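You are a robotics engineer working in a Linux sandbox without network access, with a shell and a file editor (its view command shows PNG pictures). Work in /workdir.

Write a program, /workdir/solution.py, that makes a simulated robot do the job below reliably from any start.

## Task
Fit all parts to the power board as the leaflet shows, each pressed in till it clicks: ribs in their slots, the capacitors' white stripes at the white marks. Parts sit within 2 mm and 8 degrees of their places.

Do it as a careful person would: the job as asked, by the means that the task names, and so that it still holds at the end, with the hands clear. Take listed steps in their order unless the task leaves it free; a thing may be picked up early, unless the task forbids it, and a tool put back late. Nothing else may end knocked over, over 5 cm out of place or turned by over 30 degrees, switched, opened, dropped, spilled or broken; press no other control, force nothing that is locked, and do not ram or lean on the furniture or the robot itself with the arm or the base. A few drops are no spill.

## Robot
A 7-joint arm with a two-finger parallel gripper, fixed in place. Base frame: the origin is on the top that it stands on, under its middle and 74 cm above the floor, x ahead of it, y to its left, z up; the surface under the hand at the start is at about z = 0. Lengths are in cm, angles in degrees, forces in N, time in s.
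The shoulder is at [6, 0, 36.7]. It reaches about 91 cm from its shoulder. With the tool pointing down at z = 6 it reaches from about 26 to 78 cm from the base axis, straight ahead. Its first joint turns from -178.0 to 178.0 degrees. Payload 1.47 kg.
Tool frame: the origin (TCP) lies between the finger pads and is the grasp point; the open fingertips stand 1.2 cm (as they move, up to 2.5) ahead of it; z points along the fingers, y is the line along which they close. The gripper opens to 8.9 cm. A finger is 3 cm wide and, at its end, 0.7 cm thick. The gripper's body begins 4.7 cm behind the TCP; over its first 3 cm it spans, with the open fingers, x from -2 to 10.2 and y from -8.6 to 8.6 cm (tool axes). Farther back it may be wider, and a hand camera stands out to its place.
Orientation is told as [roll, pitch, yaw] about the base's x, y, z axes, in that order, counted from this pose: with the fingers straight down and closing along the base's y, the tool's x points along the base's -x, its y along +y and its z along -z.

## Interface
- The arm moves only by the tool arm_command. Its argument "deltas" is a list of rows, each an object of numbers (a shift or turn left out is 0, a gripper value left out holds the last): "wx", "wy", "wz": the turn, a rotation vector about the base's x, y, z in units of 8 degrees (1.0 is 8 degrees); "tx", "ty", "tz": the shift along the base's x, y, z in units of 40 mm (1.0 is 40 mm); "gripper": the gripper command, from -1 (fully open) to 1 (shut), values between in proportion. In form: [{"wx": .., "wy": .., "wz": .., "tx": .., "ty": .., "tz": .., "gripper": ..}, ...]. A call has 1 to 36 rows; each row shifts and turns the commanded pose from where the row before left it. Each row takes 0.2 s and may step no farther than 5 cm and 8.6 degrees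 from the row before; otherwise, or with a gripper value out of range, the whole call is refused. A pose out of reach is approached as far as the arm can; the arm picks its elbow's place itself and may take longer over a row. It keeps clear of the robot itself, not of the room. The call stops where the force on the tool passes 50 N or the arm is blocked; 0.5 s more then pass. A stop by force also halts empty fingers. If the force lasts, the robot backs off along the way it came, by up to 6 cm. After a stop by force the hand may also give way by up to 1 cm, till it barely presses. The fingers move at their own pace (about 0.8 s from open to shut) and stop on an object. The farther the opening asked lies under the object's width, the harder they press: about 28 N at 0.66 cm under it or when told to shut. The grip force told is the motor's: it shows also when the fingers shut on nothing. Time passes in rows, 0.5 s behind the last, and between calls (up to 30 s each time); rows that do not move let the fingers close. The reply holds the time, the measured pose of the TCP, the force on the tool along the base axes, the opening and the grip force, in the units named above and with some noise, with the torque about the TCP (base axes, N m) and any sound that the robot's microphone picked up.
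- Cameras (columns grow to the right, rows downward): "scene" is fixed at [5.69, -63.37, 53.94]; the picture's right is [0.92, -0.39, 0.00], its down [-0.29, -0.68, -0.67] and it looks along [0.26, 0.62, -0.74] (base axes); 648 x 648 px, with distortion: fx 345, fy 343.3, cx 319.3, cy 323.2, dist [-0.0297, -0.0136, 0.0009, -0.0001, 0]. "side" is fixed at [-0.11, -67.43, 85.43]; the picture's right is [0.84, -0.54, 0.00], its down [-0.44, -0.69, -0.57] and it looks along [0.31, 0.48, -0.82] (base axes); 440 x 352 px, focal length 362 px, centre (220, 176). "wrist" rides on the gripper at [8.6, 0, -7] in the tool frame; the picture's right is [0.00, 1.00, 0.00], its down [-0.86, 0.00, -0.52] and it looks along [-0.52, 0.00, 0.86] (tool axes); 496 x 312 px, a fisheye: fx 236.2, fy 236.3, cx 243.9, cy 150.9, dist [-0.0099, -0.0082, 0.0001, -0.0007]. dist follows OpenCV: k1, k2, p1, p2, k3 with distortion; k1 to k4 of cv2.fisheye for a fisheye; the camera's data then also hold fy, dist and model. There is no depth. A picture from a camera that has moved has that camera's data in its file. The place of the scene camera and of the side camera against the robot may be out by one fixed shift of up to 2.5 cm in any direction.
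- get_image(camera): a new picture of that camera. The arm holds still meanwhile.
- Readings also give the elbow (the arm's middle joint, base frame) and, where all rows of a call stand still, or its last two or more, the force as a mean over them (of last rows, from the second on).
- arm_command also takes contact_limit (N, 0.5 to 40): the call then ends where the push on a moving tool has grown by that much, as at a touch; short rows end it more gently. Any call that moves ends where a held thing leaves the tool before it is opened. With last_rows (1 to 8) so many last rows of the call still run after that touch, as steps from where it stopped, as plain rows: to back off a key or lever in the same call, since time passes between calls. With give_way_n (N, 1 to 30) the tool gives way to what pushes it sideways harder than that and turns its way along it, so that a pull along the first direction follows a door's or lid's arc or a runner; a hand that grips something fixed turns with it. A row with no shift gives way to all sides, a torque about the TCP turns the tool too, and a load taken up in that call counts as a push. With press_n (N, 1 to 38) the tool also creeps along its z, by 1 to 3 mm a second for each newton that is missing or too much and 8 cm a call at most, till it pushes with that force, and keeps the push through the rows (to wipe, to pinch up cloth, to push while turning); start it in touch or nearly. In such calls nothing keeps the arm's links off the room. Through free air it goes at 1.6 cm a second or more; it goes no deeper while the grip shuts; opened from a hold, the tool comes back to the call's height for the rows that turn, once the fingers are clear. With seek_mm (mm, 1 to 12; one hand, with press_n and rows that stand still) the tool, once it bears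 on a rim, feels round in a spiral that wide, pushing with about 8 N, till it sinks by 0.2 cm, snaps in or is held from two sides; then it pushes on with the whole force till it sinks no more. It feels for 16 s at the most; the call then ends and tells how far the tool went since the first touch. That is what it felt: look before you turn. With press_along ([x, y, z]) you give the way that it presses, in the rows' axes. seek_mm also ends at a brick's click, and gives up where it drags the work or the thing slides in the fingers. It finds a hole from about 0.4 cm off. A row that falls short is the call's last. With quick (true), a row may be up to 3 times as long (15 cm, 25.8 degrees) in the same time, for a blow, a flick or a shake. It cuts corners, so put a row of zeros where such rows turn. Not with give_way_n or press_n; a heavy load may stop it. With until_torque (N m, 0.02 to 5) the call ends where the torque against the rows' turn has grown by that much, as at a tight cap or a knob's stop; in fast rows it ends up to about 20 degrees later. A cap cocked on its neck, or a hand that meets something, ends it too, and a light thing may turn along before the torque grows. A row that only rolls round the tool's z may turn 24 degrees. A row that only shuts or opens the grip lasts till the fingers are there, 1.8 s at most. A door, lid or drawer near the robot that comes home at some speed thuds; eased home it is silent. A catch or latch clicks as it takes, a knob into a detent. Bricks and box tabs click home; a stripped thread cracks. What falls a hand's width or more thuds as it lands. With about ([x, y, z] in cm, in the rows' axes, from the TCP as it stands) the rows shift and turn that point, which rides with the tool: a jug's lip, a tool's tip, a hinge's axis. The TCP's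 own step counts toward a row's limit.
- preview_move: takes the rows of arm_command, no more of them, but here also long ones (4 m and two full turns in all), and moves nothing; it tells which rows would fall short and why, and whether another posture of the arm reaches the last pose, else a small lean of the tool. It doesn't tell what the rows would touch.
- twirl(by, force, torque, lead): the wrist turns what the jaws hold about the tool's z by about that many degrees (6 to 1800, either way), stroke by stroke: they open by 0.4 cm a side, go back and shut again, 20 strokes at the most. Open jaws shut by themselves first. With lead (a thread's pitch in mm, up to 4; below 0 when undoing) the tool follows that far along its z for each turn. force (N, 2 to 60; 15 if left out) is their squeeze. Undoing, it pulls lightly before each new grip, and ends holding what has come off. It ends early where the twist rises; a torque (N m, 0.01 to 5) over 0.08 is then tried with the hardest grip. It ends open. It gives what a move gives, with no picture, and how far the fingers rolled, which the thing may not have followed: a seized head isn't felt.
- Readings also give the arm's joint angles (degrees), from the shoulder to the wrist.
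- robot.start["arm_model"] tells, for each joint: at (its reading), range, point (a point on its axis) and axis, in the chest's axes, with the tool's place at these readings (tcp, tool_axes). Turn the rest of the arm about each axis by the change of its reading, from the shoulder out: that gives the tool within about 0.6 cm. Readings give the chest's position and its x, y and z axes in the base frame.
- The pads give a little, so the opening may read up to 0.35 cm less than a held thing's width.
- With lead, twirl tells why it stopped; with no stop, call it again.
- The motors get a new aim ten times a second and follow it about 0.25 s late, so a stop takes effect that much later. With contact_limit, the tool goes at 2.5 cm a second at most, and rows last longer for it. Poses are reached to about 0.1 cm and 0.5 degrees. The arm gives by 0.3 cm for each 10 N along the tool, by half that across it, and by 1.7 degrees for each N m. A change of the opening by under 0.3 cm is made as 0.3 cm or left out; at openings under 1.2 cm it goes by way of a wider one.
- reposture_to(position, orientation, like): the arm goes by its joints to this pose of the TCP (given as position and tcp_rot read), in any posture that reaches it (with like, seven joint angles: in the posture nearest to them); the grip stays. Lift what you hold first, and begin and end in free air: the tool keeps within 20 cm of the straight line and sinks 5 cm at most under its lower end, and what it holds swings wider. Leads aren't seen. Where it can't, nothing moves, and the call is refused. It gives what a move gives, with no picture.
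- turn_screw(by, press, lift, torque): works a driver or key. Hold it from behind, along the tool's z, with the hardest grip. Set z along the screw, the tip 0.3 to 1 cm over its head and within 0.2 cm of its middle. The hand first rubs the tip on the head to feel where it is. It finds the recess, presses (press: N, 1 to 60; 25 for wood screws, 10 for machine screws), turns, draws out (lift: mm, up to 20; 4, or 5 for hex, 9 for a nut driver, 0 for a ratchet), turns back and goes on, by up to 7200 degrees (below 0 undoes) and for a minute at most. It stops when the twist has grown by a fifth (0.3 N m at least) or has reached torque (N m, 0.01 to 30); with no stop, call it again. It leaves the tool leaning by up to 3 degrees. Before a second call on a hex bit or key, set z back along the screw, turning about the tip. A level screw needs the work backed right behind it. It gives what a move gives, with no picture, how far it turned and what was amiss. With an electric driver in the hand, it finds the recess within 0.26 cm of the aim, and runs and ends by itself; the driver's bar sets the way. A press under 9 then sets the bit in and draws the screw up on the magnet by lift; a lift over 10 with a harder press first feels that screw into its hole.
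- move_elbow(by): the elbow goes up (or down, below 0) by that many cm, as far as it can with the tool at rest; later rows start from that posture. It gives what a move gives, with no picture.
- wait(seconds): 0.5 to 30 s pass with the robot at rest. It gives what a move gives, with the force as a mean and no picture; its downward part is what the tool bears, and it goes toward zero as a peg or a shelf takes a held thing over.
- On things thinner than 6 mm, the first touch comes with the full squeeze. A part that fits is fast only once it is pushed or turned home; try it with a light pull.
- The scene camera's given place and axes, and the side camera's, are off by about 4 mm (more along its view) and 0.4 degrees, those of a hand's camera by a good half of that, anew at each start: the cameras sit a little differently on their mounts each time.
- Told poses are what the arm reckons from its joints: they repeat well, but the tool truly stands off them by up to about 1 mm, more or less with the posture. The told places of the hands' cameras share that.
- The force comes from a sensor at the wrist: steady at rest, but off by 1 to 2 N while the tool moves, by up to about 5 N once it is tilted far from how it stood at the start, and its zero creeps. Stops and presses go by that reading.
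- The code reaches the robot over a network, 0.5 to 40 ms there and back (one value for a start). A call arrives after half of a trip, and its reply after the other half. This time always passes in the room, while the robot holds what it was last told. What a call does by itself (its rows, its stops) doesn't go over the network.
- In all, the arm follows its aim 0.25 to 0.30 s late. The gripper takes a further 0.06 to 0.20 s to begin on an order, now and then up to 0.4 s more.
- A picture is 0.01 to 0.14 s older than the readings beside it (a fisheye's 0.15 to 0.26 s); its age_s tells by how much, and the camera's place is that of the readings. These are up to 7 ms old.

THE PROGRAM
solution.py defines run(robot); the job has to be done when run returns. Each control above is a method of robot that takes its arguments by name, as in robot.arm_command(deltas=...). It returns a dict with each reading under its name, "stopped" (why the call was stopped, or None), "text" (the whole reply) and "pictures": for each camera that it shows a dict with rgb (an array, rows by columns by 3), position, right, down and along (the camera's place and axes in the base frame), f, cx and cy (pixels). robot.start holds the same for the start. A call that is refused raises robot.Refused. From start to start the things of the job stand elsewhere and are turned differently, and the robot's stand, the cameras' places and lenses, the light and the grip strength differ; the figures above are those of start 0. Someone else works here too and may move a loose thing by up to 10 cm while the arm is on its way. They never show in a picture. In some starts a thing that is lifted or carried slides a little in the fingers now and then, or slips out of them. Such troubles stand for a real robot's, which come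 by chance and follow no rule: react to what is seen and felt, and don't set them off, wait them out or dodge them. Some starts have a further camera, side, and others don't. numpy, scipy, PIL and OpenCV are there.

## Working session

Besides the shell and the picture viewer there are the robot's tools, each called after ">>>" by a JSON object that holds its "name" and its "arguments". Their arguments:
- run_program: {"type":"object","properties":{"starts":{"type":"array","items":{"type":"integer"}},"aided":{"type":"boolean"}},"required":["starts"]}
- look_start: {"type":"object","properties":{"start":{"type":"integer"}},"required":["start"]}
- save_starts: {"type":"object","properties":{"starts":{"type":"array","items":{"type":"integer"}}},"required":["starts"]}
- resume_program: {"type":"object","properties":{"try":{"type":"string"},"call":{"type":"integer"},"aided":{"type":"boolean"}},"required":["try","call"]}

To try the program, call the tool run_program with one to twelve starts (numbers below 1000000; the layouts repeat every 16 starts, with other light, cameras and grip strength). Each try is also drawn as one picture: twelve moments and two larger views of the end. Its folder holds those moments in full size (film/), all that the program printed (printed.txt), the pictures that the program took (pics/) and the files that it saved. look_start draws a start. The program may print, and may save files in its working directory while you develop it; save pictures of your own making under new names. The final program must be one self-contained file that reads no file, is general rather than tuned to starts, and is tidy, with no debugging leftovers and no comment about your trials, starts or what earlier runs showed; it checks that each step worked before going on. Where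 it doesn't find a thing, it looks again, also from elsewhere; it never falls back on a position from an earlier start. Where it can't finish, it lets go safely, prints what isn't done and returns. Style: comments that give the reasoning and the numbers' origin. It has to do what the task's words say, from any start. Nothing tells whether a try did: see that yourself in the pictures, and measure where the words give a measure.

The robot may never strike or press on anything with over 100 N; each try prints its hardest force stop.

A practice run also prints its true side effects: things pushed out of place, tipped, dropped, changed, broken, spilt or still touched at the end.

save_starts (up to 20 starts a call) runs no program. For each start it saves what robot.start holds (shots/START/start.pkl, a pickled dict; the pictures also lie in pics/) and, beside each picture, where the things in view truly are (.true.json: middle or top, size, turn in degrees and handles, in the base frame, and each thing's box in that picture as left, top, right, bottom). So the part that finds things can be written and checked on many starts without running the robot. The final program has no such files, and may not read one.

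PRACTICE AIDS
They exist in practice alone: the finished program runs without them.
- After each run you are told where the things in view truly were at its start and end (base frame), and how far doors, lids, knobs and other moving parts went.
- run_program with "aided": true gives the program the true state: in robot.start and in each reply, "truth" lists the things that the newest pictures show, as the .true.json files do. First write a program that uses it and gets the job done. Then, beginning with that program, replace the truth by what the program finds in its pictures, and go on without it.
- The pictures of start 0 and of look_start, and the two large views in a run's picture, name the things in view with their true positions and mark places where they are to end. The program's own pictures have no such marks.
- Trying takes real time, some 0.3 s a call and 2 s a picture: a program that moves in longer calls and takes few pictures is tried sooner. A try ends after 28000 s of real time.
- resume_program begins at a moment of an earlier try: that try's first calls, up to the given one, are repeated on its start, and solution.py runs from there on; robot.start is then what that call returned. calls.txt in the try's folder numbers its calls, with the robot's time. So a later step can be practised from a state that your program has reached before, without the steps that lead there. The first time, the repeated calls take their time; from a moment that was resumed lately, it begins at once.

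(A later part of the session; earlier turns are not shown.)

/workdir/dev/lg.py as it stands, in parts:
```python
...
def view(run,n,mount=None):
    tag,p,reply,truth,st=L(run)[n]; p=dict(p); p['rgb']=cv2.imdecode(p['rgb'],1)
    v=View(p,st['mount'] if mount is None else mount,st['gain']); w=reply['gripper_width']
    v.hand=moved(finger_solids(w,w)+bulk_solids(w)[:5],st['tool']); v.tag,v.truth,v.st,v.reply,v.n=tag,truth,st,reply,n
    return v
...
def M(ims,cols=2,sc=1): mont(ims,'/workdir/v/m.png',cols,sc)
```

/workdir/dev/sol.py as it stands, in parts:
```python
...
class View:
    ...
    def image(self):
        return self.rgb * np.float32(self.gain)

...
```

>>> {"name": "run_program", "arguments": {"starts": [17,19,22,25,26,28,29,31], "aided": true}}

```text
start 17: the program ran to its end; ended at 1809 s after 1096 calls; force stops 0; side effects: none; picture: runs/017_start17/film.png
truly, at the start (base frame, cm): capacitor middle [54.4, -17.1, 1.5], turned -5.0 degrees; capacitor middle [48.6, 0.7, 1.5], turned -70.0 degrees; capacitor middle [42.7, -18.3, 1.5], turned 123.0 degrees; capacitor middle [46.9, 5.3, 1.5], turned 160.0 degrees; ring choke middle [30.1, 5.1, 1.4], turned -157.0 degrees; relay middle [23.6, -5.3, 1.3], turned -45.0 degrees; relay middle [56.5, -6.0, 1.3], turned 100.0 degrees; control card middle [12.1, -47.9, 3.2], turned -112.0 degrees; driver card middle [14.6, -42.0, 3.2], turned -112.0 degrees; orange fuse middle [10.5, -40.3, 2.6], turned -112.0 degrees; orange fuse middle [4.3, -44.7, 2.6], turned -112.0 degrees; yellow fuse middle [8.0, -46.2, 2.6], turned -112.0 degrees; orange fuse middle [6.8, -38.8, 2.6], turned -112.0 degrees; short terminal block middle [10.9, -15.2, 0.8], turned 11.0 degrees; long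 terminal block middle [27.6, -34.6, 1.1], turned -131.0 degrees; kitting block middle [38.8, -2.1, 1.3], turned -136.0 degrees
truly, at the end (base frame, cm): capacitor middle [25.8, -29.2, 4.9], turned -134.0 degrees; capacitor middle [34.7, -20.3, 4.9], turned -136.0 degrees; capacitor middle [28.8, -26.2, 4.9], turned -136.0 degrees; capacitor middle [31.7, -23.2, 4.9], turned -134.0 degrees; ring choke middle [22.1, -32.9, 4.8], turned 45.0 degrees; relay middle [30.9, -17.1, 4.3], turned -135.0 degrees; relay middle [27.8, -20.2, 4.3], turned -135.0 degrees; control card middle [23.7, -24.3, 4.8], turned -135.0 degrees; driver card middle [19.1, -29.0, 4.7], turned -135.0 degrees; orange fuse middle [27.1, -12.7, 4.1], turned -135.0 degrees; orange fuse middle [29.1, -14.7, 4.1], turned 45.0 degrees; yellow fuse middle [25.7, -18.1, 4.2], turned 45.0 degrees; orange fuse middle [23.7, -16.1, 4.1], turned 45.0 degrees; short terminal block middle [20.2, -21.9, 3.9], turned -135.0 degrees; long terminal block middle [16.1, -26.0, 3.9], turned -135.0 degrees; power board leaflet middle [41.8, -41.0, 13.3], turned -136.0 degrees
END fitted 15 troubles 2 sim 1809 real 1713

start 19: the program ran to its end; ended at 457 s after 278 calls; force stops 0; side effects: none; picture: runs/017_start19/film.png
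truly, at the start (base frame, cm): capacitor middle [30.6, 76.3, 1.5], turned 61.0 degrees; capacitor middle [50.3, 67.6, 1.5], turned -11.0 degrees; capacitor middle [39.7, 62.9, 1.5], turned 93.0 degrees; capacitor middle [19.5, 65.7, 3.4], turned -94.0 degrees; ring choke middle [44.8, 51.5, 0.9], turned -22.0 degrees; relay middle [22.0, 57.6, 3.0], turned 40.0 degrees; relay middle [24.3, 47.6, 1.6], turned 153.0 degrees; control card middle [32.0, 13.7, 3.2], turned -90.0 degrees; driver card middle [32.0, 20.1, 3.2], turned -90.0 degrees; orange fuse middle [27.6, 20.1, 2.6], turned -90.0 degrees; orange fuse middle [23.6, 13.7, 2.6], turned -90.0 degrees; yellow fuse middle [27.6, 13.7, 2.6], turned -90.0 degrees; orange fuse middle [23.6, 20.1, 2.6], turned -90.0 degrees; short terminal block middle [18.3, 29.2, 0.8], turned -63.0 degrees; long terminal block middle [21.3, 37.6, 0.8], turned -114.0 degrees; power board leaflet middle [58.2, 41.0, 13.3], turned -90.0 degrees
truly, at the end (base frame, cm): capacitor middle [38.8, 41.8, 4.9], turned -89.0 degrees; capacitor middle [50.3, 67.6, 1.5], turned -11.0 degrees; capacitor middle [38.9, 46.0, 4.9], turned -91.0 degrees; capacitor middle [38.8, 50.2, 5.0], turned -89.0 degrees; ring choke middle [44.8, 51.5, 0.9], turned -22.0 degrees; relay middle [22.0, 57.5, 3.0], turned 39.0 degrees; relay middle [24.3, 47.6, 1.6], turned 153.0 degrees; control card middle [32.0, 13.7, 3.2], turned -90.0 degrees; driver card middle [32.0, 20.1, 3.2], turned -90.0 degrees; orange fuse middle [27.6, 20.1, 2.6], turned -90.0 degrees; orange fuse middle [23.6, 13.7, 2.6], turned -90.0 degrees; yellow fuse middle [27.6, 13.7, 2.6], turned -90.0 degrees; orange fuse middle [23.6, 20.1, 2.6], turned -90.0 degrees; short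 terminal block middle [18.3, 29.2, 0.8], turned -63.0 degrees; long terminal block middle [21.3, 37.6, 0.8], turned -114.0 degrees; kitting block middle [21.3, 61.9, 1.3], turned -64.0 degrees
END fitted 3 troubles 5 sim 458 real 501

start 22: the program ran to its end; ended at 852 s after 570 calls; force stops 0; side effects: none; picture: runs/017_start22/film.png
truly, at the start (base frame, cm): capacitor middle [71.7, -44.4, 1.5], turned 17.0 degrees; capacitor middle [66.1, -50.9, 1.5], turned -19.0 degrees; capacitor middle [53.4, -45.5, 1.5], turned -71.0 degrees; capacitor middle [76.5, -32.4, 1.5], turned -45.0 degrees; ring choke middle [54.4, -22.7, 1.5], turned -147.0 degrees; relay middle [65.9, -21.7, 1.6], turned 12.0 degrees; relay middle [44.5, -20.7, 1.3], turned -83.0 degrees; control card middle [10.8, -30.5, 3.2], turned -153.0 degrees; driver card middle [16.5, -27.7, 3.2], turned -153.0 degrees; orange fuse middle [14.5, -23.7, 2.6], turned -153.0 degrees; orange fuse middle [7.0, -23.0, 2.6], turned -153.0 degrees; yellow fuse middle [8.8, -26.6, 2.6], turned -153.0 degrees; orange fuse middle [12.7, -20.1, 2.6], turned -153.0 degrees; short terminal block middle [17.1, -31.3, 1.4], turned 79.0 degrees; long terminal block middle [4.2, -56.7, 0.8], turned -5.0 degrees; kitting block middle [59.8, -32.8, 1.3], turned -180.0 degrees
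truly, at the end (base frame, cm): capacitor middle [36.8, -38.9, 4.9], turned 180.0 degrees; capacitor middle [66.1, -50.9, 1.5], turned -19.0 degrees; capacitor middle [41.0, -38.9, 5.0], turned 178.0 degrees; capacitor middle [45.3, -38.9, 4.9], turned 179.0 degrees; ring choke middle [54.4, -22.6, 1.5], turned -148.0 degrees; relay middle [65.9, -21.7, 1.6], turned 11.0 degrees; relay middle [44.5, -20.7, 1.3], turned -83.0 degrees; control card middle [10.8, -30.5, 3.2], turned -153.0 degrees; driver card middle [16.5, -27.7, 3.2], turned -153.0 degrees; orange fuse middle [14.5, -23.7, 2.6], turned -153.0 degrees; orange fuse middle [7.0, -23.0, 2.6], turned -153.0 degrees; yellow fuse middle [8.8, -26.6, 2.6], turned -153.0 degrees; orange fuse middle [12.7, -20.1, 2.6], turned -153.0 degrees; short terminal block middle [17.1, -31.3, 1.4], turned 79.0 degrees; long terminal block middle [4.2, -56.7, 0.8], turned -5.0 degrees; power board leaflet middle [37.2, -57.1, 13.3], turned -180.0 degrees
END fitted 3 troubles 5 sim 852 real 880

start 25: the program ran to its end; ended at 1303 s after 856 calls; force stops 0; side effects: none; picture: runs/017_start25/film.png
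truly, at the start (base frame, cm): capacitor middle [32.1, 66.6, 1.5], turned 57.0 degrees; capacitor middle [39.0, 54.8, 3.4], turned -145.0 degrees; capacitor middle [35.0, 46.2, 1.5], turned -90.0 degrees; capacitor middle [25.4, 69.7, 1.5], turned -100.0 degrees; ring choke middle [22.3, 28.9, 0.9], turned 89.0 degrees; relay middle [12.8, 57.0, 1.3], turned -53.0 degrees; relay middle [19.4, 39.2, 1.3], turned -68.0 degrees; control card middle [37.6, 4.7, 3.2], turned -97.0 degrees; driver card middle [38.4, 11.0, 3.2], turned -97.0 degrees; orange fuse middle [34.0, 11.6, 2.6], turned -97.0 degrees; orange fuse middle [29.2, 5.7, 2.6], turned -97.0 degrees; yellow fuse middle [33.2, 5.2, 2.6], turned -97.0 degrees; orange fuse middle [30.0, 12.1, 2.6], turned -97.0 degrees; short terminal block middle [22.5, 19.5, 0.8], turned -173.0 degrees; long terminal block middle [41.2, -5.6, 0.8], turned -28.0 degrees; power board leaflet middle [55.2, 30.3, 13.3], turned -86.0 degrees
truly, at the end (base frame, cm): capacitor middle [38.8, 36.0, 4.9], turned -90.0 degrees; capacitor middle [38.8, 40.2, 5.0], turned -90.0 degrees; capacitor middle [38.8, 27.6, 4.9], turned -90.0 degrees; capacitor middle [38.9, 31.8, 4.9], turned -90.0 degrees; ring choke middle [38.9, 22.4, 4.8], turned 90.0 degrees; relay middle [34.0, 39.9, 4.4], turned -90.0 degrees; relay middle [34.0, 35.4, 4.3], turned -89.0 degrees; control card middle [34.0, 29.6, 4.7], turned -90.0 degrees; driver card middle [34.0, 23.0, 4.7], turned -90.0 degrees; orange fuse middle [30.9, 40.2, 4.1], turned 90.0 degrees; orange fuse middle [28.2, 35.4, 4.1], turned 90.0 degrees; yellow fuse middle [30.9, 35.4, 4.1], turned 90.0 degrees; orange fuse middle [28.2, 40.2, 4.1], turned 90.0 degrees; short terminal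 block middle [29.8, 28.8, 3.9], turned -90.0 degrees; long terminal block middle [29.8, 23.0, 3.9], turned -90.0 degrees; power board leaflet middle [55.2, 30.3, 13.3], turned -86.0 degrees
END fitted 15 troubles 0 sim 1303 real 1227

start 26: the program ran to its end; ended at 724 s after 404 calls; force stops 0; side effects: none; picture: runs/017_start26/film.png
truly, at the start (base frame, cm): capacitor middle [81.7, 16.4, 1.5], turned 94.0 degrees; capacitor middle [72.7, 17.6, 1.9], turned -6.0 degrees; capacitor middle [70.7, 13.7, 1.5], turned 19.0 degrees; capacitor middle [79.4, 35.3, 1.5], turned -138.0 degrees; ring choke middle [58.6, 20.7, 1.7], turned 24.0 degrees; relay middle [44.7, 32.4, 1.3], turned 83.0 degrees; relay middle [46.5, 23.3, 1.3], turned -166.0 degrees; control card middle [30.0, -10.8, 3.2], turned -128.0 degrees; driver card middle [33.9, -5.7, 3.2], turned -128.0 degrees; orange fuse middle [30.4, -3.0, 2.6], turned -128.0 degrees; orange fuse middle [23.3, -5.6, 2.6], turned -128.0 degrees; yellow fuse middle [26.5, -8.1, 2.6], turned -128.0 degrees; orange fuse middle [27.2, -0.5, 2.6], turned -128.0 degrees; short terminal block middle [38.1, 19.1, 0.8], turned 29.0 degrees; long terminal block middle [33.3, 6.3, 1.1], turned 122.0 degrees; power board leaflet middle [66.6, -8.6, 13.3], turned -135.0 degrees
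truly, at the end (base frame, cm): capacitor middle [53.5, 5.6, 4.9], turned -133.0 degrees; capacitor middle [59.5, 11.5, 4.9], turned -133.0 degrees; capacitor middle [56.5, 8.5, 4.9], turned -135.0 degrees; capacitor middle [50.5, 2.6, 4.9], turned -134.0 degrees; ring choke middle [58.7, 20.7, 1.7], turned 24.0 degrees; relay middle [44.7, 32.4, 1.3], turned 83.0 degrees; relay middle [46.5, 23.3, 1.3], turned -166.0 degrees; control card middle [30.0, -10.8, 3.2], turned -128.0 degrees; driver card middle [33.9, -5.7, 3.2], turned -128.0 degrees; orange fuse middle [30.4, -3.0, 2.6], turned -128.0 degrees; orange fuse middle [23.3, -5.6, 2.6], turned -128.0 degrees; yellow fuse middle [26.5, -8.1, 2.6], turned -128.0 degrees; orange fuse middle [27.2, -0.5, 2.6], turned -128.0 degrees; short terminal block middle [38.1, 19.1, 0.8], turned 29.0 degrees; long terminal block middle [33.3, 6.3, 1.1], turned 122.0 degrees; kitting block middle [65.4, 26.2, 1.3], turned -135.0 degrees
END fitted 4 troubles 5 sim 724 real 851

start 28: the program ran to its end; ended at 1316 s after 844 calls; force stops 1, the hardest at 80 N; side effects: none; picture: runs/017_start28/film.png
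truly, at the start (base frame, cm): capacitor middle [15.1, 56.3, 1.5], turned 73.0 degrees; capacitor middle [23.6, 45.2, 1.5], turned 41.0 degrees; capacitor middle [22.8, 37.6, 2.1], turned 49.0 degrees; capacitor middle [14.1, 30.2, 3.4], turned -20.0 degrees; ring choke middle [25.8, 14.8, 0.9], turned -171.0 degrees; relay middle [34.4, 21.2, 1.3], turned -179.0 degrees; relay middle [23.9, 31.2, 1.7], turned -21.0 degrees; control card middle [64.6, 32.5, 3.2], turned 4.0 degrees; driver card middle [58.2, 32.1, 3.2], turned 4.0 degrees; orange fuse middle [58.5, 27.6, 2.6], turned 4.0 degrees; orange fuse middle [65.2, 24.1, 2.6], turned 4.0 degrees; yellow fuse middle [64.9, 28.1, 2.6], turned 4.0 degrees; orange fuse middle [58.8, 23.6, 2.6], turned 4.0 degrees; short terminal block middle [57.0, 15.6, 1.4], turned 175.0 degrees; long terminal block middle [72.8, 27.0, 0.8], turned 105.0 degrees; kitting block middle [15.2, 32.8, 1.3], turned 0.0 degrees
truly, at the end (base frame, cm): capacitor middle [34.0, 38.9, 4.9], turned -1.0 degrees; capacitor middle [42.4, 38.9, 4.9], turned 0.0 degrees; capacitor middle [38.2, 38.9, 4.9], turned 1.0 degrees; capacitor middle [29.8, 38.9, 4.9], turned -1.0 degrees; ring choke middle [47.6, 38.9, 4.8], turned -179.0 degrees; relay middle [30.2, 34.0, 4.3], turned 0.0 degrees; relay middle [34.6, 34.0, 4.3], turned 0.0 degrees; control card middle [40.4, 34.0, 4.7], turned 0.0 degrees; driver card middle [47.0, 34.0, 4.7], turned 0.0 degrees; orange fuse middle [34.6, 28.2, 4.2], turned 0.0 degrees; orange fuse middle [29.8, 28.2, 4.1], turned 0.0 degrees; yellow fuse middle [34.6, 30.9, 4.1], turned 0.0 degrees; orange fuse middle [29.8, 30.9, 4.1], turned 0.0 degrees; short terminal block middle [41.2, 29.8, 3.9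], turned 0.0 degrees; long terminal block middle [47.0, 29.8, 3.9], turned 0.0 degrees; power board leaflet middle [46.4, 55.0, 13.3], turned 2.0 degrees
END fitted 15 troubles 2 sim 1316 real 1233

start 29: the program ran to its end; ended at 2467 s after 1611 calls; force stops 0; side effects: none; picture: runs/017_start29/film.png
truly, at the start (base frame, cm): capacitor middle [61.0, -32.1, 3.4], turned -162.0 degrees; capacitor middle [63.0, -44.3, 1.5], turned -101.0 degrees; capacitor middle [50.8, -39.5, 1.5], turned -132.0 degrees; capacitor middle [61.3, -25.9, 3.4], turned 148.0 degrees; ring choke middle [71.0, -36.3, 0.9], turned -88.0 degrees; relay middle [71.6, -9.0, 1.3], turned 11.0 degrees; relay middle [76.4, -16.0, 1.3], turned 108.0 degrees; control card middle [5.2, -36.4, 3.2], turned -175.0 degrees; driver card middle [11.6, -35.9, 3.2], turned -175.0 degrees; orange fuse middle [11.2, -31.5, 2.6], turned -175.0 degrees; orange fuse middle [4.5, -28.0, 2.6], turned -175.0 degrees; yellow fuse middle [4.8, -32.0, 2.6], turned -175.0 degrees; orange fuse middle [10.8, -27.5, 2.6], turned -175.0 degrees; short terminal block middle [32.0, -14.5, 0.8], turned 42.0 degrees; long terminal block middle [16.1, -7.9, 0.8], turned -103.0 degrees; kitting block middle [57.1, -25.7, 1.3], turned 178.0 degrees
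truly, at the end (base frame, cm): capacitor middle [41.0, -33.9, 4.9], turned -179.0 degrees; capacitor middle [32.6, -33.9, 5.0], turned -180.0 degrees; capacitor middle [36.8, -33.9, 4.9], turned 180.0 degrees; capacitor middle [45.2, -33.9, 5.0], turned 179.0 degrees; ring choke middle [27.4, -33.9, 4.8], turned 0.0 degrees; relay middle [44.8, -29.0, 4.3], turned -180.0 degrees; relay middle [40.4, -29.0, 4.3], turned 180.0 degrees; control card middle [34.6, -29.0, 4.7], turned -180.0 degrees; driver card middle [28.0, -29.0, 4.7], turned -180.0 degrees; orange fuse middle [45.2, -25.9, 4.1], turned 0.0 degrees; orange fuse middle [45.2, -23.2, 4.2], turned -180.0 degrees; yellow fuse middle [40.4, -25.9, 4.1], turned -180.0 degrees; orange fuse middle [40.4, -23.2, 4.1], turned 0.0 degrees; short terminal block middle [33.8, -24.8, 3.9], turned 180.0 degrees; long terminal block middle [16.1, -7.9, 0.8], turned -103.0 degrees; kitting block middle [7.8, -29.6, 1.4], turned -176.0 degrees
END fitted 14 troubles 25 sim 2467 real 2031

start 31: the program ran to its end; ended at 1148 s after 719 calls; force stops 0; side effects: none; picture: runs/017_start31/film.png
truly, at the start (base frame, cm): capacitor middle [65.8, -52.0, 1.5], turned 67.0 degrees; capacitor middle [59.8, -39.0, 3.4], turned 125.0 degrees; capacitor middle [51.2, -38.6, 1.5], turned 0.0 degrees; capacitor middle [70.5, -28.7, 1.5], turned 169.0 degrees; ring choke middle [30.7, -20.0, 0.9], turned 38.0 degrees; relay middle [47.1, -10.9, 1.3], turned 22.0 degrees; relay middle [47.8, -21.4, 1.3], turned -127.0 degrees; control card middle [5.7, -38.8, 3.2], turned 171.0 degrees; driver card middle [12.0, -39.8, 3.2], turned 171.0 degrees; orange fuse middle [12.7, -35.4, 2.6], turned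 171.0 degrees; orange fuse middle [7.0, -30.5, 2.6], turned 171.0 degrees; yellow fuse middle [6.4, -34.4, 2.6], turned 171.0 degrees; orange fuse middle [13.3, -31.4, 2.6], turned 171.0 degrees; short terminal block middle [15.0, -23.9, 1.5], turned 147.0 degrees; long terminal block middle [23.0, -44.1, 1.1], turned -179.0 degrees; kitting block middle [9.8, -32.9, 1.4], turned 171.0 degrees
truly, at the end (base frame, cm): capacitor middle [32.6, -38.9, 4.9], turned -179.0 degrees; capacitor middle [45.2, -38.9, 4.9], turned 178.0 degrees; capacitor middle [36.8, -38.9, 5.0], turned -179.0 degrees; capacitor middle [41.0, -38.9, 4.9], turned 179.0 degrees; ring choke middle [27.4, -38.9, 4.8], turned -180.0 degrees; relay middle [44.8, -34.0, 4.3], turned 180.0 degrees; relay middle [40.4, -34.0, 4.3], turned -180.0 degrees; control card middle [53.4, -6.0, 0.3], turned 163.0 degrees; driver card middle [12.0, -39.8, 3.2], turned 171.0 degrees; orange fuse middle [12.7, -35.4, 2.6], turned 171.0 degrees; orange fuse middle [7.0, -30.5, 2.6], turned 171.0 degrees; yellow fuse middle [6.4, -34.4, 2.6], turned 171.0 degrees; orange fuse middle [13.3, -31.4, 2.6], turned 171.0 degrees; short terminal block middle [15.0, -23.9, 1.5], turned 147.0 degrees; long terminal block middle [23.0, -44.1, 1.1], turned -179.0 degrees; kitting block middle [59.8, -32.8, 1.3], turned -180.0 degrees
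END fitted 7 troubles 7 sim 1148 real 1096
```

```bash
cd /workdir/runs; for s in 19 22 26; do echo == $s; grep -E "!!|STOP|SHOVE|SOCKET|TAKE|EXAMINE|SURVEY" 017_start$s/log.txt | cut -c1-210 | tail -17; done
```

```text
== 19
 272 SOCKET 2 capacitor real 318
 285 EXAMINE [50. 67.  2.] #39-41 capac ERR[-0.2  -0.11 -0.06] tilt 90/90 yaw 90 []
 300 EXAMINE [30. 76.  2.] #42-44 capac ERR[-0.11 -0.12 -0.02] tilt 90/90 yaw 89 []
 300 TAKE capacitor at [30. 76.  1.] cost 7.8 w 2.9 mg 0.40 lean 45->45 ring nests up
 345 EXAMINE [27. 65.  3.] #47-50 capac ERR[-0.11 -0.05 -0.  ] tilt 0/3 yaw -1 []
 345 TAKE capacitor at [27. 64.  3.] cost 0.9 w 2.9 mg 0.60 lean 0->0 board FINAL
 384 SOCKET 3 capacitor real 427
 399 EXAMINE [50. 67.  1.] #54-56 capac ERR[-0.19 -0.09 -0.05] tilt 90/90 yaw 90 []
 399 !! capacitor: the fingers can't get at it
 416 EXAMINE [50. 68.  1.] #57-59 capac ERR[-0.19 -0.1  -0.05] tilt 90/90 yaw 90 []
 416 !! capacitor: the fingers can't get at it
 433 EXAMINE [50. 68.  1.] #60-62 capac ERR[-0.21 -0.11 -0.04] tilt 90/90 yaw 90 []
 433 !! capacitor: the fingers can't get at it
 450 EXAMINE [50. 67.  1.] #63-65 capac ERR[-0.18 -0.1  -0.02] tilt 90/90 yaw 90 []
 450 !! capacitor: the fingers can't get at it
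 450 !! Stopped: the capacitor can't be fitted
 458 !! Not fitted: capacitor, ring choke, relay, relay, control card, driver card, yellow fuse, orange fuse, orange fuse, orange fuse, short terminal block, long terminal block
== 22
 610 SURVEY #95 mount [-0.02 -0.01  0.43][0.1 0.2 0.2] ['[ 35.83 -34.16   0.  ][ -0.   -0.2 179.7]', '[ 59.62 -32.93  -0.  ][  0.    0.  179.8]', '[ 10.66 -23.47  -0.  ][   0.     0.  -153.5]'] leaf ['[ 49.81 -
 627 EXAMINE [ 36. -34.   4.] #95-97  []
 653 SURVEY #107 mount [-0.02 -0.01  0.43][0.1 0.2 0.2] ['[ 35.83 -34.16   0.  ][ -0.   -0.2 179.7]', '[ 59.62 -32.93  -0.  ][  0.    0.  179.8]', '[ 10.66 -23.47  -0.  ][   0.     0.  -153.5]'] leaf ['[ 49.81 
 671 EXAMINE [ 36. -34.   4.] #107-109  []
 671 !! capacitor: it's nowhere to be seen
 697 SURVEY #119 mount [-0.02 -0.01  0.43][0.1 0.2 0.2] ['[ 35.83 -34.16   0.  ][ -0.   -0.2 179.7]', '[ 59.62 -32.93  -0.  ][  0.    0.  179.8]', '[ 10.66 -23.47  -0.  ][   0.     0.  -153.5]'] leaf ['[ 49.81 
 716 EXAMINE [ 36. -34.   4.] #119-121  []
 743 SURVEY #131 mount [-0.02 -0.01  0.43][0.1 0.2 0.2] ['[ 35.83 -34.16   0.  ][ -0.   -0.2 179.7]', '[ 59.62 -32.93  -0.  ][  0.    0.  179.8]', '[ 10.66 -23.47  -0.  ][   0.     0.  -153.5]'] leaf ['[ 49.81 
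 760 EXAMINE [ 36. -34.   4.] #131-133  []
 760 !! capacitor: it's nowhere to be seen
 786 SURVEY #143 mount [-0.02 -0.01  0.43][0.1 0.2 0.2] ['[ 35.83 -34.16   0.  ][ -0.   -0.2 179.7]', '[ 59.62 -32.93  -0.  ][  0.    0.  179.8]', '[ 10.66 -23.47  -0.  ][   0.     0.  -153.5]'] leaf ['[ 49.81 
 804 EXAMINE [ 36. -34.   4.] #143-145  []
 830 SURVEY #155 mount [-0.02 -0.01  0.43][0.1 0.2 0.2] ['[ 35.83 -34.16   0.  ][ -0.   -0.2 179.7]', '[ 59.62 -32.93  -0.  ][  0.    0.  179.8]', '[ 10.66 -23.47  -0.  ][   0.     0.  -153.5]'] leaf ['[ 49.81 
 848 EXAMINE [ 36. -34.   4.] #155-157  []
 848 !! capacitor: it's nowhere to be seen
 848 !! Stopped: the capacitor can't be fitted
 852 !! Not fitted: capacitor, ring choke, relay, relay, control card, driver card, yellow fuse, orange fuse, orange fuse, orange fuse, short terminal block, long terminal block
== 26
 499 SOCKET 3 capacitor real 602
 499 TAKE capacitor at [79. 35.  1.] cost 14.2 w 4.6 mg 0.60 lean 45->45 table[32. 29.] lying
 538 EXAMINE [32. 29.  1.] #61-63 capac ERR[-0.06  0.   -0.01] tilt 90/90 yaw -0 []
 538 TAKE capacitor at [31. 29.  1.] cost 8.1 w 2.9 mg 0.40 lean 45->45 ring nests up
 600 EXAMINE [68. 29.  3.] #66-69 capac ERR[-0.1  -0.03  0.01] tilt 0/0 yaw -1 [('bla', 0.46)]
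 600 TAKE capacitor at [68. 29.  3.] cost 1.0 w 2.9 mg 0.60 lean 0->0 board FINAL
 638 SOCKET 4 ring choke real 737
 652 EXAMINE [59. 21.  2.] #73-75 ring  ERR[-0.11 -0.   -0.1 ] tilt 96/95 yaw 0 [('bla', 0.4)]
 652 !! ring choke: the fingers can't get at it
 671 EXAMINE [59. 21.  2.] #76-78 ring  ERR[-0.12 -0.01 -0.1 ] tilt 95/95 yaw 1 [('bla', 0.39)]
 671 !! ring choke: the fingers can't get at it
 691 EXAMINE [59. 21.  2.] #79-81 ring  ERR[-0.13 -0.01 -0.08] tilt 96/95 yaw 0 []
 691 !! ring choke: the fingers can't get at it
 705 EXAMINE [59. 21.  2.] #82-84 ring  ERR[-0.09  0.01 -0.09] tilt 96/95 yaw 1 [('bla', 0.4), ('bla', 0.37)]
 705 !! ring choke: the fingers can't get at it
 705 !! Stopped: the ring choke can't be fitted
 724 !! Not fitted: ring choke, relay, relay, control card, driver card, yellow fuse, orange fuse, orange fuse, orange fuse, short terminal block, long terminal block
```

```bash
cd /workdir/runs; echo == 22;  grep -E "!!|STOP|SHOVE|SOCKET|TAKE|EXAMINE|SURVEY" 017_start22/log.txt | cut -c1-150 | head -28; echo == 31; grep -A60 "SOCKET 7" 017_start31/log.txt | cut -c1-170 | head -34
```

```text
== 22
  80 SURVEY #15 mount [-0.02 -0.01  0.43][0.1 0.2 0.2] ['[ 35.83 -34.16   0.  ][ -0.   -0.2 179.7]', '[ 59.62 -32.93  -0.  ][  0.    0.  179.8]', '[ 1
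  80 SOCKET 0 capacitor real 159
 108 EXAMINE [ 77. -32.   1.] #15-17 capac ERR[-0.19 -0.09 -0.05] tilt 90/90 yaw 89 []
 108 TAKE capacitor at [ 76. -32.   1.] cost 7.8 w 2.9 mg 0.40 lean 45->45 ring nests up
 163 EXAMINE [ 64. -33.   3.] #20-23 capac ERR[-0.12 -0.12 -0.  ] tilt 0/0 yaw -1 []
 163 TAKE capacitor at [ 64. -33.   3.] cost 0.9 w 2.9 mg 0.60 lean 0->0 board FINAL
 216 SOCKET 1 capacitor real 290
 227 EXAMINE [ 54. -45.   2.] #27-29 capac ERR[-0.19 -0.15 -0.03] tilt 90/90 yaw -2 []
 243 EXAMINE [ 72. -44.   2.] #30-32 capac ERR[-0.21 -0.18 -0.07] tilt 90/90 yaw -89 []
 243 TAKE capacitor at [ 53. -46.   1.] cost 11.1 w 2.9 mg 0.40 lean 20->20 table[ 50. -10.] lying
 283 EXAMINE [ 50. -10.   1.] #35-37 capac ERR[-0.14 -0.1  -0.06] tilt 90/90 yaw -0 []
 283 TAKE capacitor at [ 50. -10.   1.] cost 7.8 w 2.9 mg 0.60 lean 30->60 ring nests up
 340 EXAMINE [ 55. -39.   3.] #40-43 capac ERR[-0.3  -0.17 -0.12] tilt 11/12 yaw 2 []
 340 TAKE capacitor at [ 55. -39.   3.] cost 1.2 w 2.9 mg 0.60 lean 11->0 board FINAL
 384 SOCKET 2 capacitor real 446
 384 TAKE capacitor at [ 71. -45.   1.] cost 11.9 w 2.9 mg 0.25 lean 36->60 ring nests up
 434 EXAMINE [ 55. -39.   3.] #49-52 capac ERR[-0.18 -0.16  0.  ] tilt 0/1 yaw -0 []
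 434 TAKE capacitor at [ 55. -39.   3.] cost 0.9 w 2.9 mg 0.60 lean 0->0 board FINAL
 476 SOCKET 3 capacitor real 528
 487 EXAMINE [43. 10.  2.] #56-58  []
 511 SURVEY #68 mount [-0.02 -0.01  0.43][0.1 0.2 0.2] ['[ 35.83 -34.16   0.  ][ -0.   -0.2 179.7]', '[ 59.62 -32.93  -0.  ][  0.    0.  179.8]', '[ 1
 529 EXAMINE [ 36. -34.   4.] #68-70  []
 541 EXAMINE [52. 15.  5.] #71-73  []
 566 SURVEY #83 mount [-0.02 -0.01  0.43][0.1 0.2 0.2] ['[ 35.83 -34.16   0.  ][ -0.   -0.2 179.7]', '[ 59.62 -32.93  -0.  ][  0.    0.  179.8]', '[ 1
 584 EXAMINE [ 36. -34.   4.] #83-85  []
 584 !! capacitor: it's nowhere to be seen
 610 SURVEY #95 mount [-0.02 -0.01  0.43][0.1 0.2 0.2] ['[ 35.83 -34.16   0.  ][ -0.   -0.2 179.7]', '[ 59.62 -32.93  -0.  ][  0.    0.  179.8]', '[ 1
 627 EXAMINE [ 36. -34.   4.] #95-97  []
== 31
 925 SOCKET 7 control card real 932
 925 TAKE control card at [  6. -39.   3.] cost 1.5 w 0.2 mg 0.60 lean 0->0 board FINAL
 932   hover #115 moved [ 0.17 -0.01 -0.  ] ERR[ 0.21 -0.03 -0.02] tilt 0/0 yaw 1
 936   took w 0.19 grip 25
 944   hold #116 sh 0.55 e 0.91 aside 0.79 tip 4 gain 1.01 d [0.08 1.11 0.  ] ERR[ 0.33  0.03 -1.1 ] tilt 0/0 yaw -0 SLID
 944   socket d [ 0.06 -0.01] e 0.49
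 946   hold #117 sh 0.48 e 0.77 aside 0.12 tip 2 gain 0.97 d [0. 0. 0.] ERR[ 0.25 -0.01 -1.13] tilt 0/0 yaw -0 SLID
 946   socket d [-0.04 -0.05] e 0.49
 951   touch f [-0. -0.  1.] off [ 0.09 -0.05 -0.2 ] 
 953   press f [-1.  2. 13.] off [ 0.11 -0.09 -0.21] 
 956   bear  1@-0.11 side N 0 drift 0.02 rot 0.0
 956   let go at [ 34.43 -33.7    4.44] f [-0. -0.  1.]
 970   bear TIP 0@0.84 0@0.43 0@0.02 0@-0.39 0@-0.40 side N 0 drift 0.37 rot 0.1
 972   press_home control card False
 972 !! control card: it doesn't go home
 984 EXAMINE [ 35. -34.   5.] #118-120 contr ERR[ 0.03 -0.    0.02] tilt 90/90 yaw 1 []
 984 TAKE control card at [ 33. -34.   4.] cost 14.0 w 4.4 mg 0.40 lean 17->15 table[54. -3.] lying
 994   hover #121 moved [-0.01  0.   -0.  ] ERR[0.02 0.   0.02] tilt 90/90 yaw 1
 999   took w 4.40 grip 28
1006   hold #122 sh 0.34 e 0.48 aside 0.04 tip 5 gain 0.94 d [0. 0. 0.] ERR[ 0.03 -0.02  0.02] tilt 90/90 yaw 1 
1010   touch f [-0.  0.  0.] off [0.01 0.   0.01] 
1010   let go at [54.51 -3.    0.56] f [-1. -0.  0.]
1025 EXAMINE [54. -3.  1.] #123-125 contr ERR[ 0.03 -0.05 -0.07] tilt 91/94 yaw -0 []
1025 SHOVE [54.52  1.35  3.23][180.   0.  -0.] [54.52 -5.85  3.23]
1043   shoved to [54.53 -2.01  9.25]
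1053 EXAMINE [55. -8.  2.] #126-128  []
1053 !! control card: the fingers can't get at it
1053 SHOVE [54.89 -0.04  3.23][180.   0. -10.] [53.64 -7.13  3.23]
1071   shoved to [54.48 -2.42  9.27]
1082 EXAMINE [53. -9.  2.] #129-131 contr ERR[ 0.03 -0.06 -0.06] tilt 91/94 yaw -0 []
1082 !! control card: the fingers can't get at it
1082 SHOVE [ 52.56 -10.69   3.23][180.   0. -10.] [53.81 -3.6   3.23]
1101   shoved to [53.63 -4.66  9.27]
1111 EXAMINE [54. -1.  2.] #132-134  []
```

```bash
cd /workdir/dev; cat > t78.py <<'E'
from lg import *
ims=[]
for run,n,c in (('017_start19',55,(50.3,67.6,1.5)),('017_start19',56,(50.3,67.6,1.5)),('017_start26',73,(58.6,20.7,1.7)),('017_start26',74,(58.6,20.7,1.7))):
    ims.append(view(run,n).image.clip(0,255).astype(np.uint8)[...,::-1])
M(ims,2,1.2)
E
python3 t78.py
```

```text
(no output)
```

View /workdir/v/m.png

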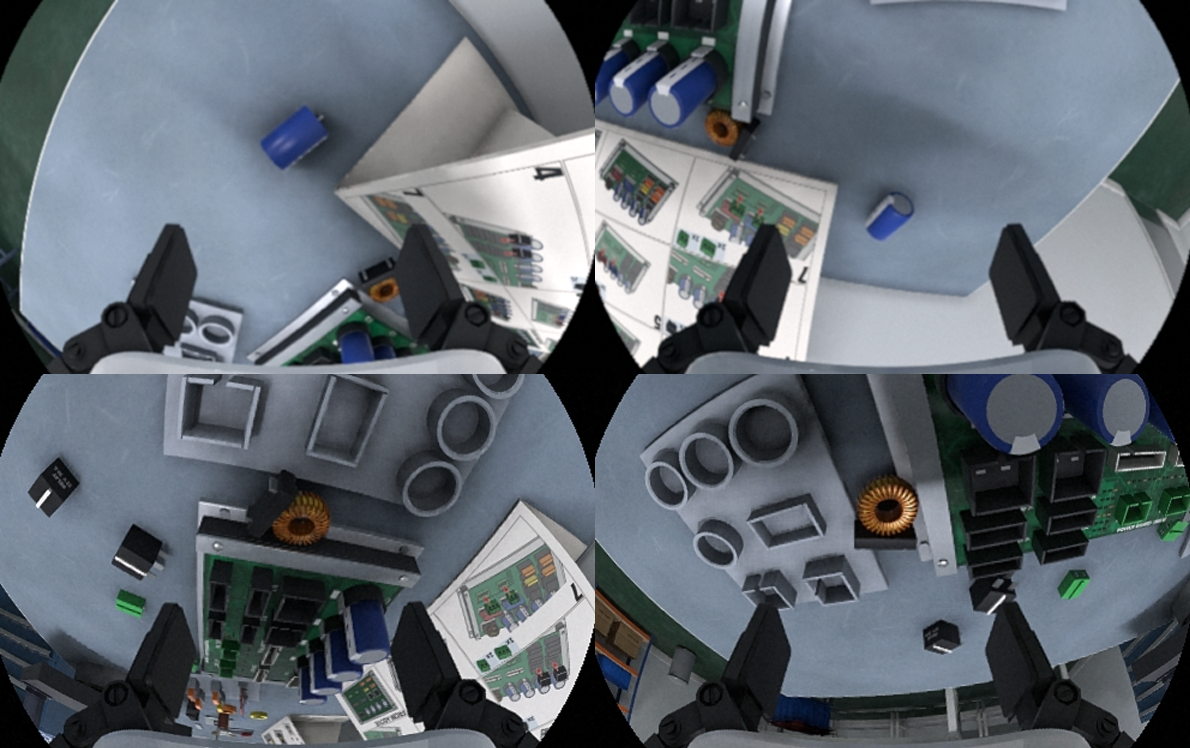

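```bash
cd /workdir/runs; echo == 28; grep -B7 -A5 -E "STOP|!!" 017_start28/log.txt | cut -c1-190 | head -32; echo == 29; grep -E "!!|STOP|SHOVE|SOCKET 1[34]" 017_start29/log.txt | cut -c1-130 | head -14;  echo == 17; grep -B3 -E "!!|STOP|SHOVE" 017_start17/log.txt | cut -c1-150 | head -14
```

```text
== 28
 511   touch f [-0.  0.  1.] off [0.02 0.01 1.04] 
 513   press f [-3. -2.  9.] off [-0.09  0.03  0.54] 
 519     heard: snap
 520   bear  9@0.68 14@0.64 18@0.60 15@0.17 3@0.17 side N 5 drift 0.06 rot 0.7
 520   let go at [42.34 38.84  4.91] f [-2.  2.  3.]
 528   stripe #62 turned 0.8 ERR[ 0.11 -0.04 -0.01] tilt 0/1 yaw 1
 528 SOCKET 4 ring choke real 578
 538    STOP the force on the tool passed its limit at 80 N (the readings are from after the stop); the commanded pose is n examine/examine/look_at/look_from/travel/swing/swing
 538 !! No view from there: the force on the tool passed its limit at 80 N (the readings are from after the stop); the commanded pose is now the measured one
 552 EXAMINE [26. 15.  1.] #63-65 ring  ERR[ 0.14 -0.05  0.01] tilt 94/93 yaw -1 []
 552 TAKE ring choke at [26. 15.  1.] cost 12.0 w 3.4 mg 0.10 lean 49->45 table[46. 18.] up
 568   hover #66 moved [ 0.    0.05 -0.  ] ERR[ 0.15 -0.    0.01] tilt 94/93 yaw -1
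 572   took w 3.69 grip 28
 583   hold #67 sh 0.29 e 0.77 aside 0.13 tip 0 gain 1.00 d [ 0.05  0.05 -0.  ] ERR[-0.04  0.   -0.02] tilt 0/1 yaw 0 
--
 891   touch f [ 0. -0.  0.] off [ 0.01 -0.02  1.33] 
 893   press f [-1. -2.  9.] off [-0.   -0.01  0.46] 
 898     heard: snap
 899   bear  8@0.62 16@0.58 15@0.14 0@0.14 side N 3 drift 0.07 rot 1.0
 899   let go at [34.7  30.86  4.08] f [0. 1. 0.]
 902 SOCKET 10 orange fuse real 907
 902 TAKE orange fuse at [59. 24.  3.] cost 2.2 w 0.8 mg 0.60 lean 0->0 board FINAL
 909 !! orange fuse: it isn't where it was
 922 EXAMINE [59. 24.  3.] #96-98 orang ERR[ 0.1  -0.05 -0.01] tilt 0/2 yaw 0 [('bla', 0.41)]
 953 SURVEY #108 mount [ 0.07  0.16 -0.97][ 0.2 -0.1 -0.1] ['[39.09 34.07 -0.01][-0.  -0.  -0.2]', '[15.32 32.78 -0.  ][0. 0. 0.]', '[61.94 25.95 -0.  ][0.  0.  4.1]'] leaf ['[46.18 61.44 13
 953 TAKE orange fuse at [59. 23.  3.] cost 2.2 w 0.8 mg 0.60 lean 0->0 board FINAL
 965   hover #108 moved [ 0.02 -0.04  0.  ] ERR[ 0.12 -0.1  -0.01] tilt 0/2 yaw 0
 969   took w 0.84 grip 28
--
1312 FINAL driver card ERR[ 0.09 -0.05 -0.  ] tilt 0/0 yaw -0
1312 FINAL yellow fuse ERR[ 0.08 -0.01 -0.01] tilt 0/1 yaw -0
1312 FINAL orange fuse ERR[ 0.08  0.01 -0.01] tilt 0/1 yaw -0
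== 29
 220 !! capacitor: it doesn't go down there
 423 !! capacitor: the block isn't where it was
 643 !! capacitor: the fingers can't get at it
1558 !! orange fuse: it isn't where it was
1683 SOCKET 13 short terminal block real 1523
1797 SOCKET 14 long terminal block real 1606
1829 !! long terminal block: the grip is 0.00 wide, not 3.20
1860 !! long terminal block: the grip is 0.00 wide, not 3.20
1895 !! long terminal block: the grip is 0.00 wide, not 3.20
1926 !! long terminal block: the grip is 0.00 wide, not 3.20
1960 !! long terminal block: the grip is 0.00 wide, not 3.20
1991 !! long terminal block: the grip is 0.00 wide, not 3.20
2025 !! long terminal block: the grip is 0.00 wide, not 3.20
2056 !! long terminal block: the grip is 0.00 wide, not 3.20
== 17
1137 EXAMINE [ 31. -28.   3.] #139-141  []
1158 EXAMINE [57. -6.  1.] #142-144 relay ERR[ 0.02  0.05 -0.01] tilt 90/90 yaw -0 []
1158 TAKE relay at [57. -6.  1.] cost 9.0 w 2.8 mg 0.60 lean 45->45 table[-10. -38.] up
1158 !! relay: out of reach
--
1180   hover #148 moved [ 0.04  0.01 -0.  ] ERR[0.07 0.05 0.01] tilt 90/90 yaw -0
1184   took w 2.79 grip 28
1192   hold #149 sh 0.44 e 0.57 aside 0.09 tip 1 gain 1.00 d [-0.05 -0.03 -0.  ] ERR[ 0.06 -0.01  0.04] tilt 0/0 yaw -1 
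1194    STOP stopped in row 4: the arm was blocked; the commanded pose is now the measured one fill/set_down/enter/approach/glide/follow/follow
--
1724   let go at [ -9.57 -38.49   1.5 ] f [-0.  1.  1.]
1727 TAKE long terminal block at [-10. -38.   2.] cost 3.2 w 3.2 mg 0.60 lean 0->0 board FINAL
1731   hover #190 moved [-0.    0.09  0.  ] ERR[0.1  0.09 0.  ] tilt 0/0 yaw 0
1734 !! long terminal block: the fingers met something
```

```bash
cd /workdir/runs; grep -A14 "SOCKET 14" 017_start29/log.txt | cut -c1-190; grep -E "^ *(1[0-9][0-9]|2[0-4][0-9]|4[0-4][0-9]) " 017_start29/log.txt | sed -n '14,44p' | cut -c1-140; tail -5 017_start29/calls.txt | cut -c1-200; ls 017_start29 017_start29/film
```

```text
1797 SOCKET 14 long terminal block real 1606
1814 EXAMINE [16. -8.  2.] #213-215 long  ERR[ 0.    0.06 -0.12] tilt 90/90 yaw -1 []
1814 TAKE long terminal block at [16. -8.  1.] cost 14.0 w 3.2 mg 0.40 lean 30->30 table[51. -8.] lying
1823   hover #216 moved [-0.06  0.04  0.  ] ERR[-0.06  0.1  -0.12] tilt 90/90 yaw -1
1829 !! long terminal block: the grip is 0.00 wide, not 3.20
1842 EXAMINE [16. -8.  1.] #217-219 long  ERR[ 0.04  0.08 -0.12] tilt 90/90 yaw -1 []
1842 TAKE long terminal block at [16. -8.  1.] cost 14.5 w 3.2 mg 0.40 lean 45->45 table[51. -8.] lying
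1854   hover #220 moved [-0.09 -0.04  0.  ] ERR[-0.04  0.04 -0.12] tilt 90/90 yaw -1
1860 !! long terminal block: the grip is 0.00 wide, not 3.20
1878 EXAMINE [16. -8.  1.] #221-223 long  ERR[ 0.03  0.06 -0.14] tilt 90/90 yaw -1 []
1878 TAKE long terminal block at [16. -8.  1.] cost 16.0 w 3.2 mg 0.40 lean 30->30 table[51. -8.] lying
1889   hover #224 moved [-0.03 -0.    0.  ] ERR[ 0.    0.06 -0.14] tilt 90/90 yaw -1
1895 !! long terminal block: the grip is 0.00 wide, not 3.20
1908 EXAMINE [16. -8.  1.] #225-227 long  ERR[ 0.02  0.09 -0.13] tilt 90/90 yaw -1 []
1908 TAKE long terminal block at [16. -8.  1.] cost 16.5 w 3.2 mg 0.40 lean 45->45 table[51. -8.] lying
 190   seek 3 f [0. 0. 6.] off [-0.43  0.36  0.79] 
 194   hold #21 sh 0.23 e 0.80 aside 0.08 tip 2 gain 0.94 d [0.02 0.05 0.  ] ERR[-0.01  0.08  0.09] tilt 0/4 yaw 8 
 194   socket d [ 0.05 -0.12] e 0.35
 198   touch f [-0. -0. -0.] off [-0.08  0.03  0.9 ] 
 200   press f [-0.  1.  4.] off [-0.07  0.04  0.78] 
 216   seek 3 f [-0.  1.  6.] off [ 0.12 -0.24  0.73] 
 220 !! capacitor: it doesn't go down there
 233   hold #22 sh 0.32 e 0.58 aside 0.31 tip 5 gain 0.85 d [ 0.07  0.37 -0.  ] ERR[-0.07 -0.04 -0.28] tilt 90/90 yaw 178 SLID
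 234   hold #23 sh 0.26 e 0.66 aside 0.04 tip 5 gain 0.89 d [-0.03  0.03 -0.  ] ERR[-0.08 -0.05 -0.3 ] tilt 90/90 yaw 178 SLID
 238   touch f [0. 0. 1.] off [ 0.   -0.02 -0.33] 
 238   let go at [ 62.92 -44.11   1.15] f [0. 1. 0.]
 404   hover #41 moved [ 0.04  0.08 -0.  ] ERR[-0.01  0.21 -0.  ] tilt 90/90 yaw 1
 408   took w 2.94 grip 28
 423   hold #42 sh 0.33 e 0.83 aside 0.18 tip 2 gain 0.99 d [0.07 0.07 0.  ] ERR[0.04 0.01 0.21] tilt 0/1 yaw 2 
 423 !! capacitor: the block isn't where it was
 437   hold #43 sh 0.53 e 0.57 aside 0.10 tip 0 gain 0.96 d [-0.06  0.01  0.  ] ERR[ 0.05  0.18 -0.02] tilt 90/90 yaw 1 
 441   touch f [ 0. -0.  1.] off [ 0.03 -0.07 -0.02] 
 441   let go at [ 62.92 -43.86   1.48] f [-0.  0.  1.]
1600 2459.2 s reposture_to
1601 2460.1 s arm_command
1602 2460.2 s get_image
1603 2466.1 s arm_command
1604 2467.1 s arm_command
017_start29:
calls.txt
film
film.png
log.pkl
log.txt
pics
printed.txt
solution.py
table.pkl

017_start29/film:
00_0s.png
01_61s.png
02_128s.png
03_228s.png
04_354s.png
05_557s.png
06_894s.png
07_1103s.png
08_1356s.png
09_1668s.png
10_2052s.png
11_2467s.png
```

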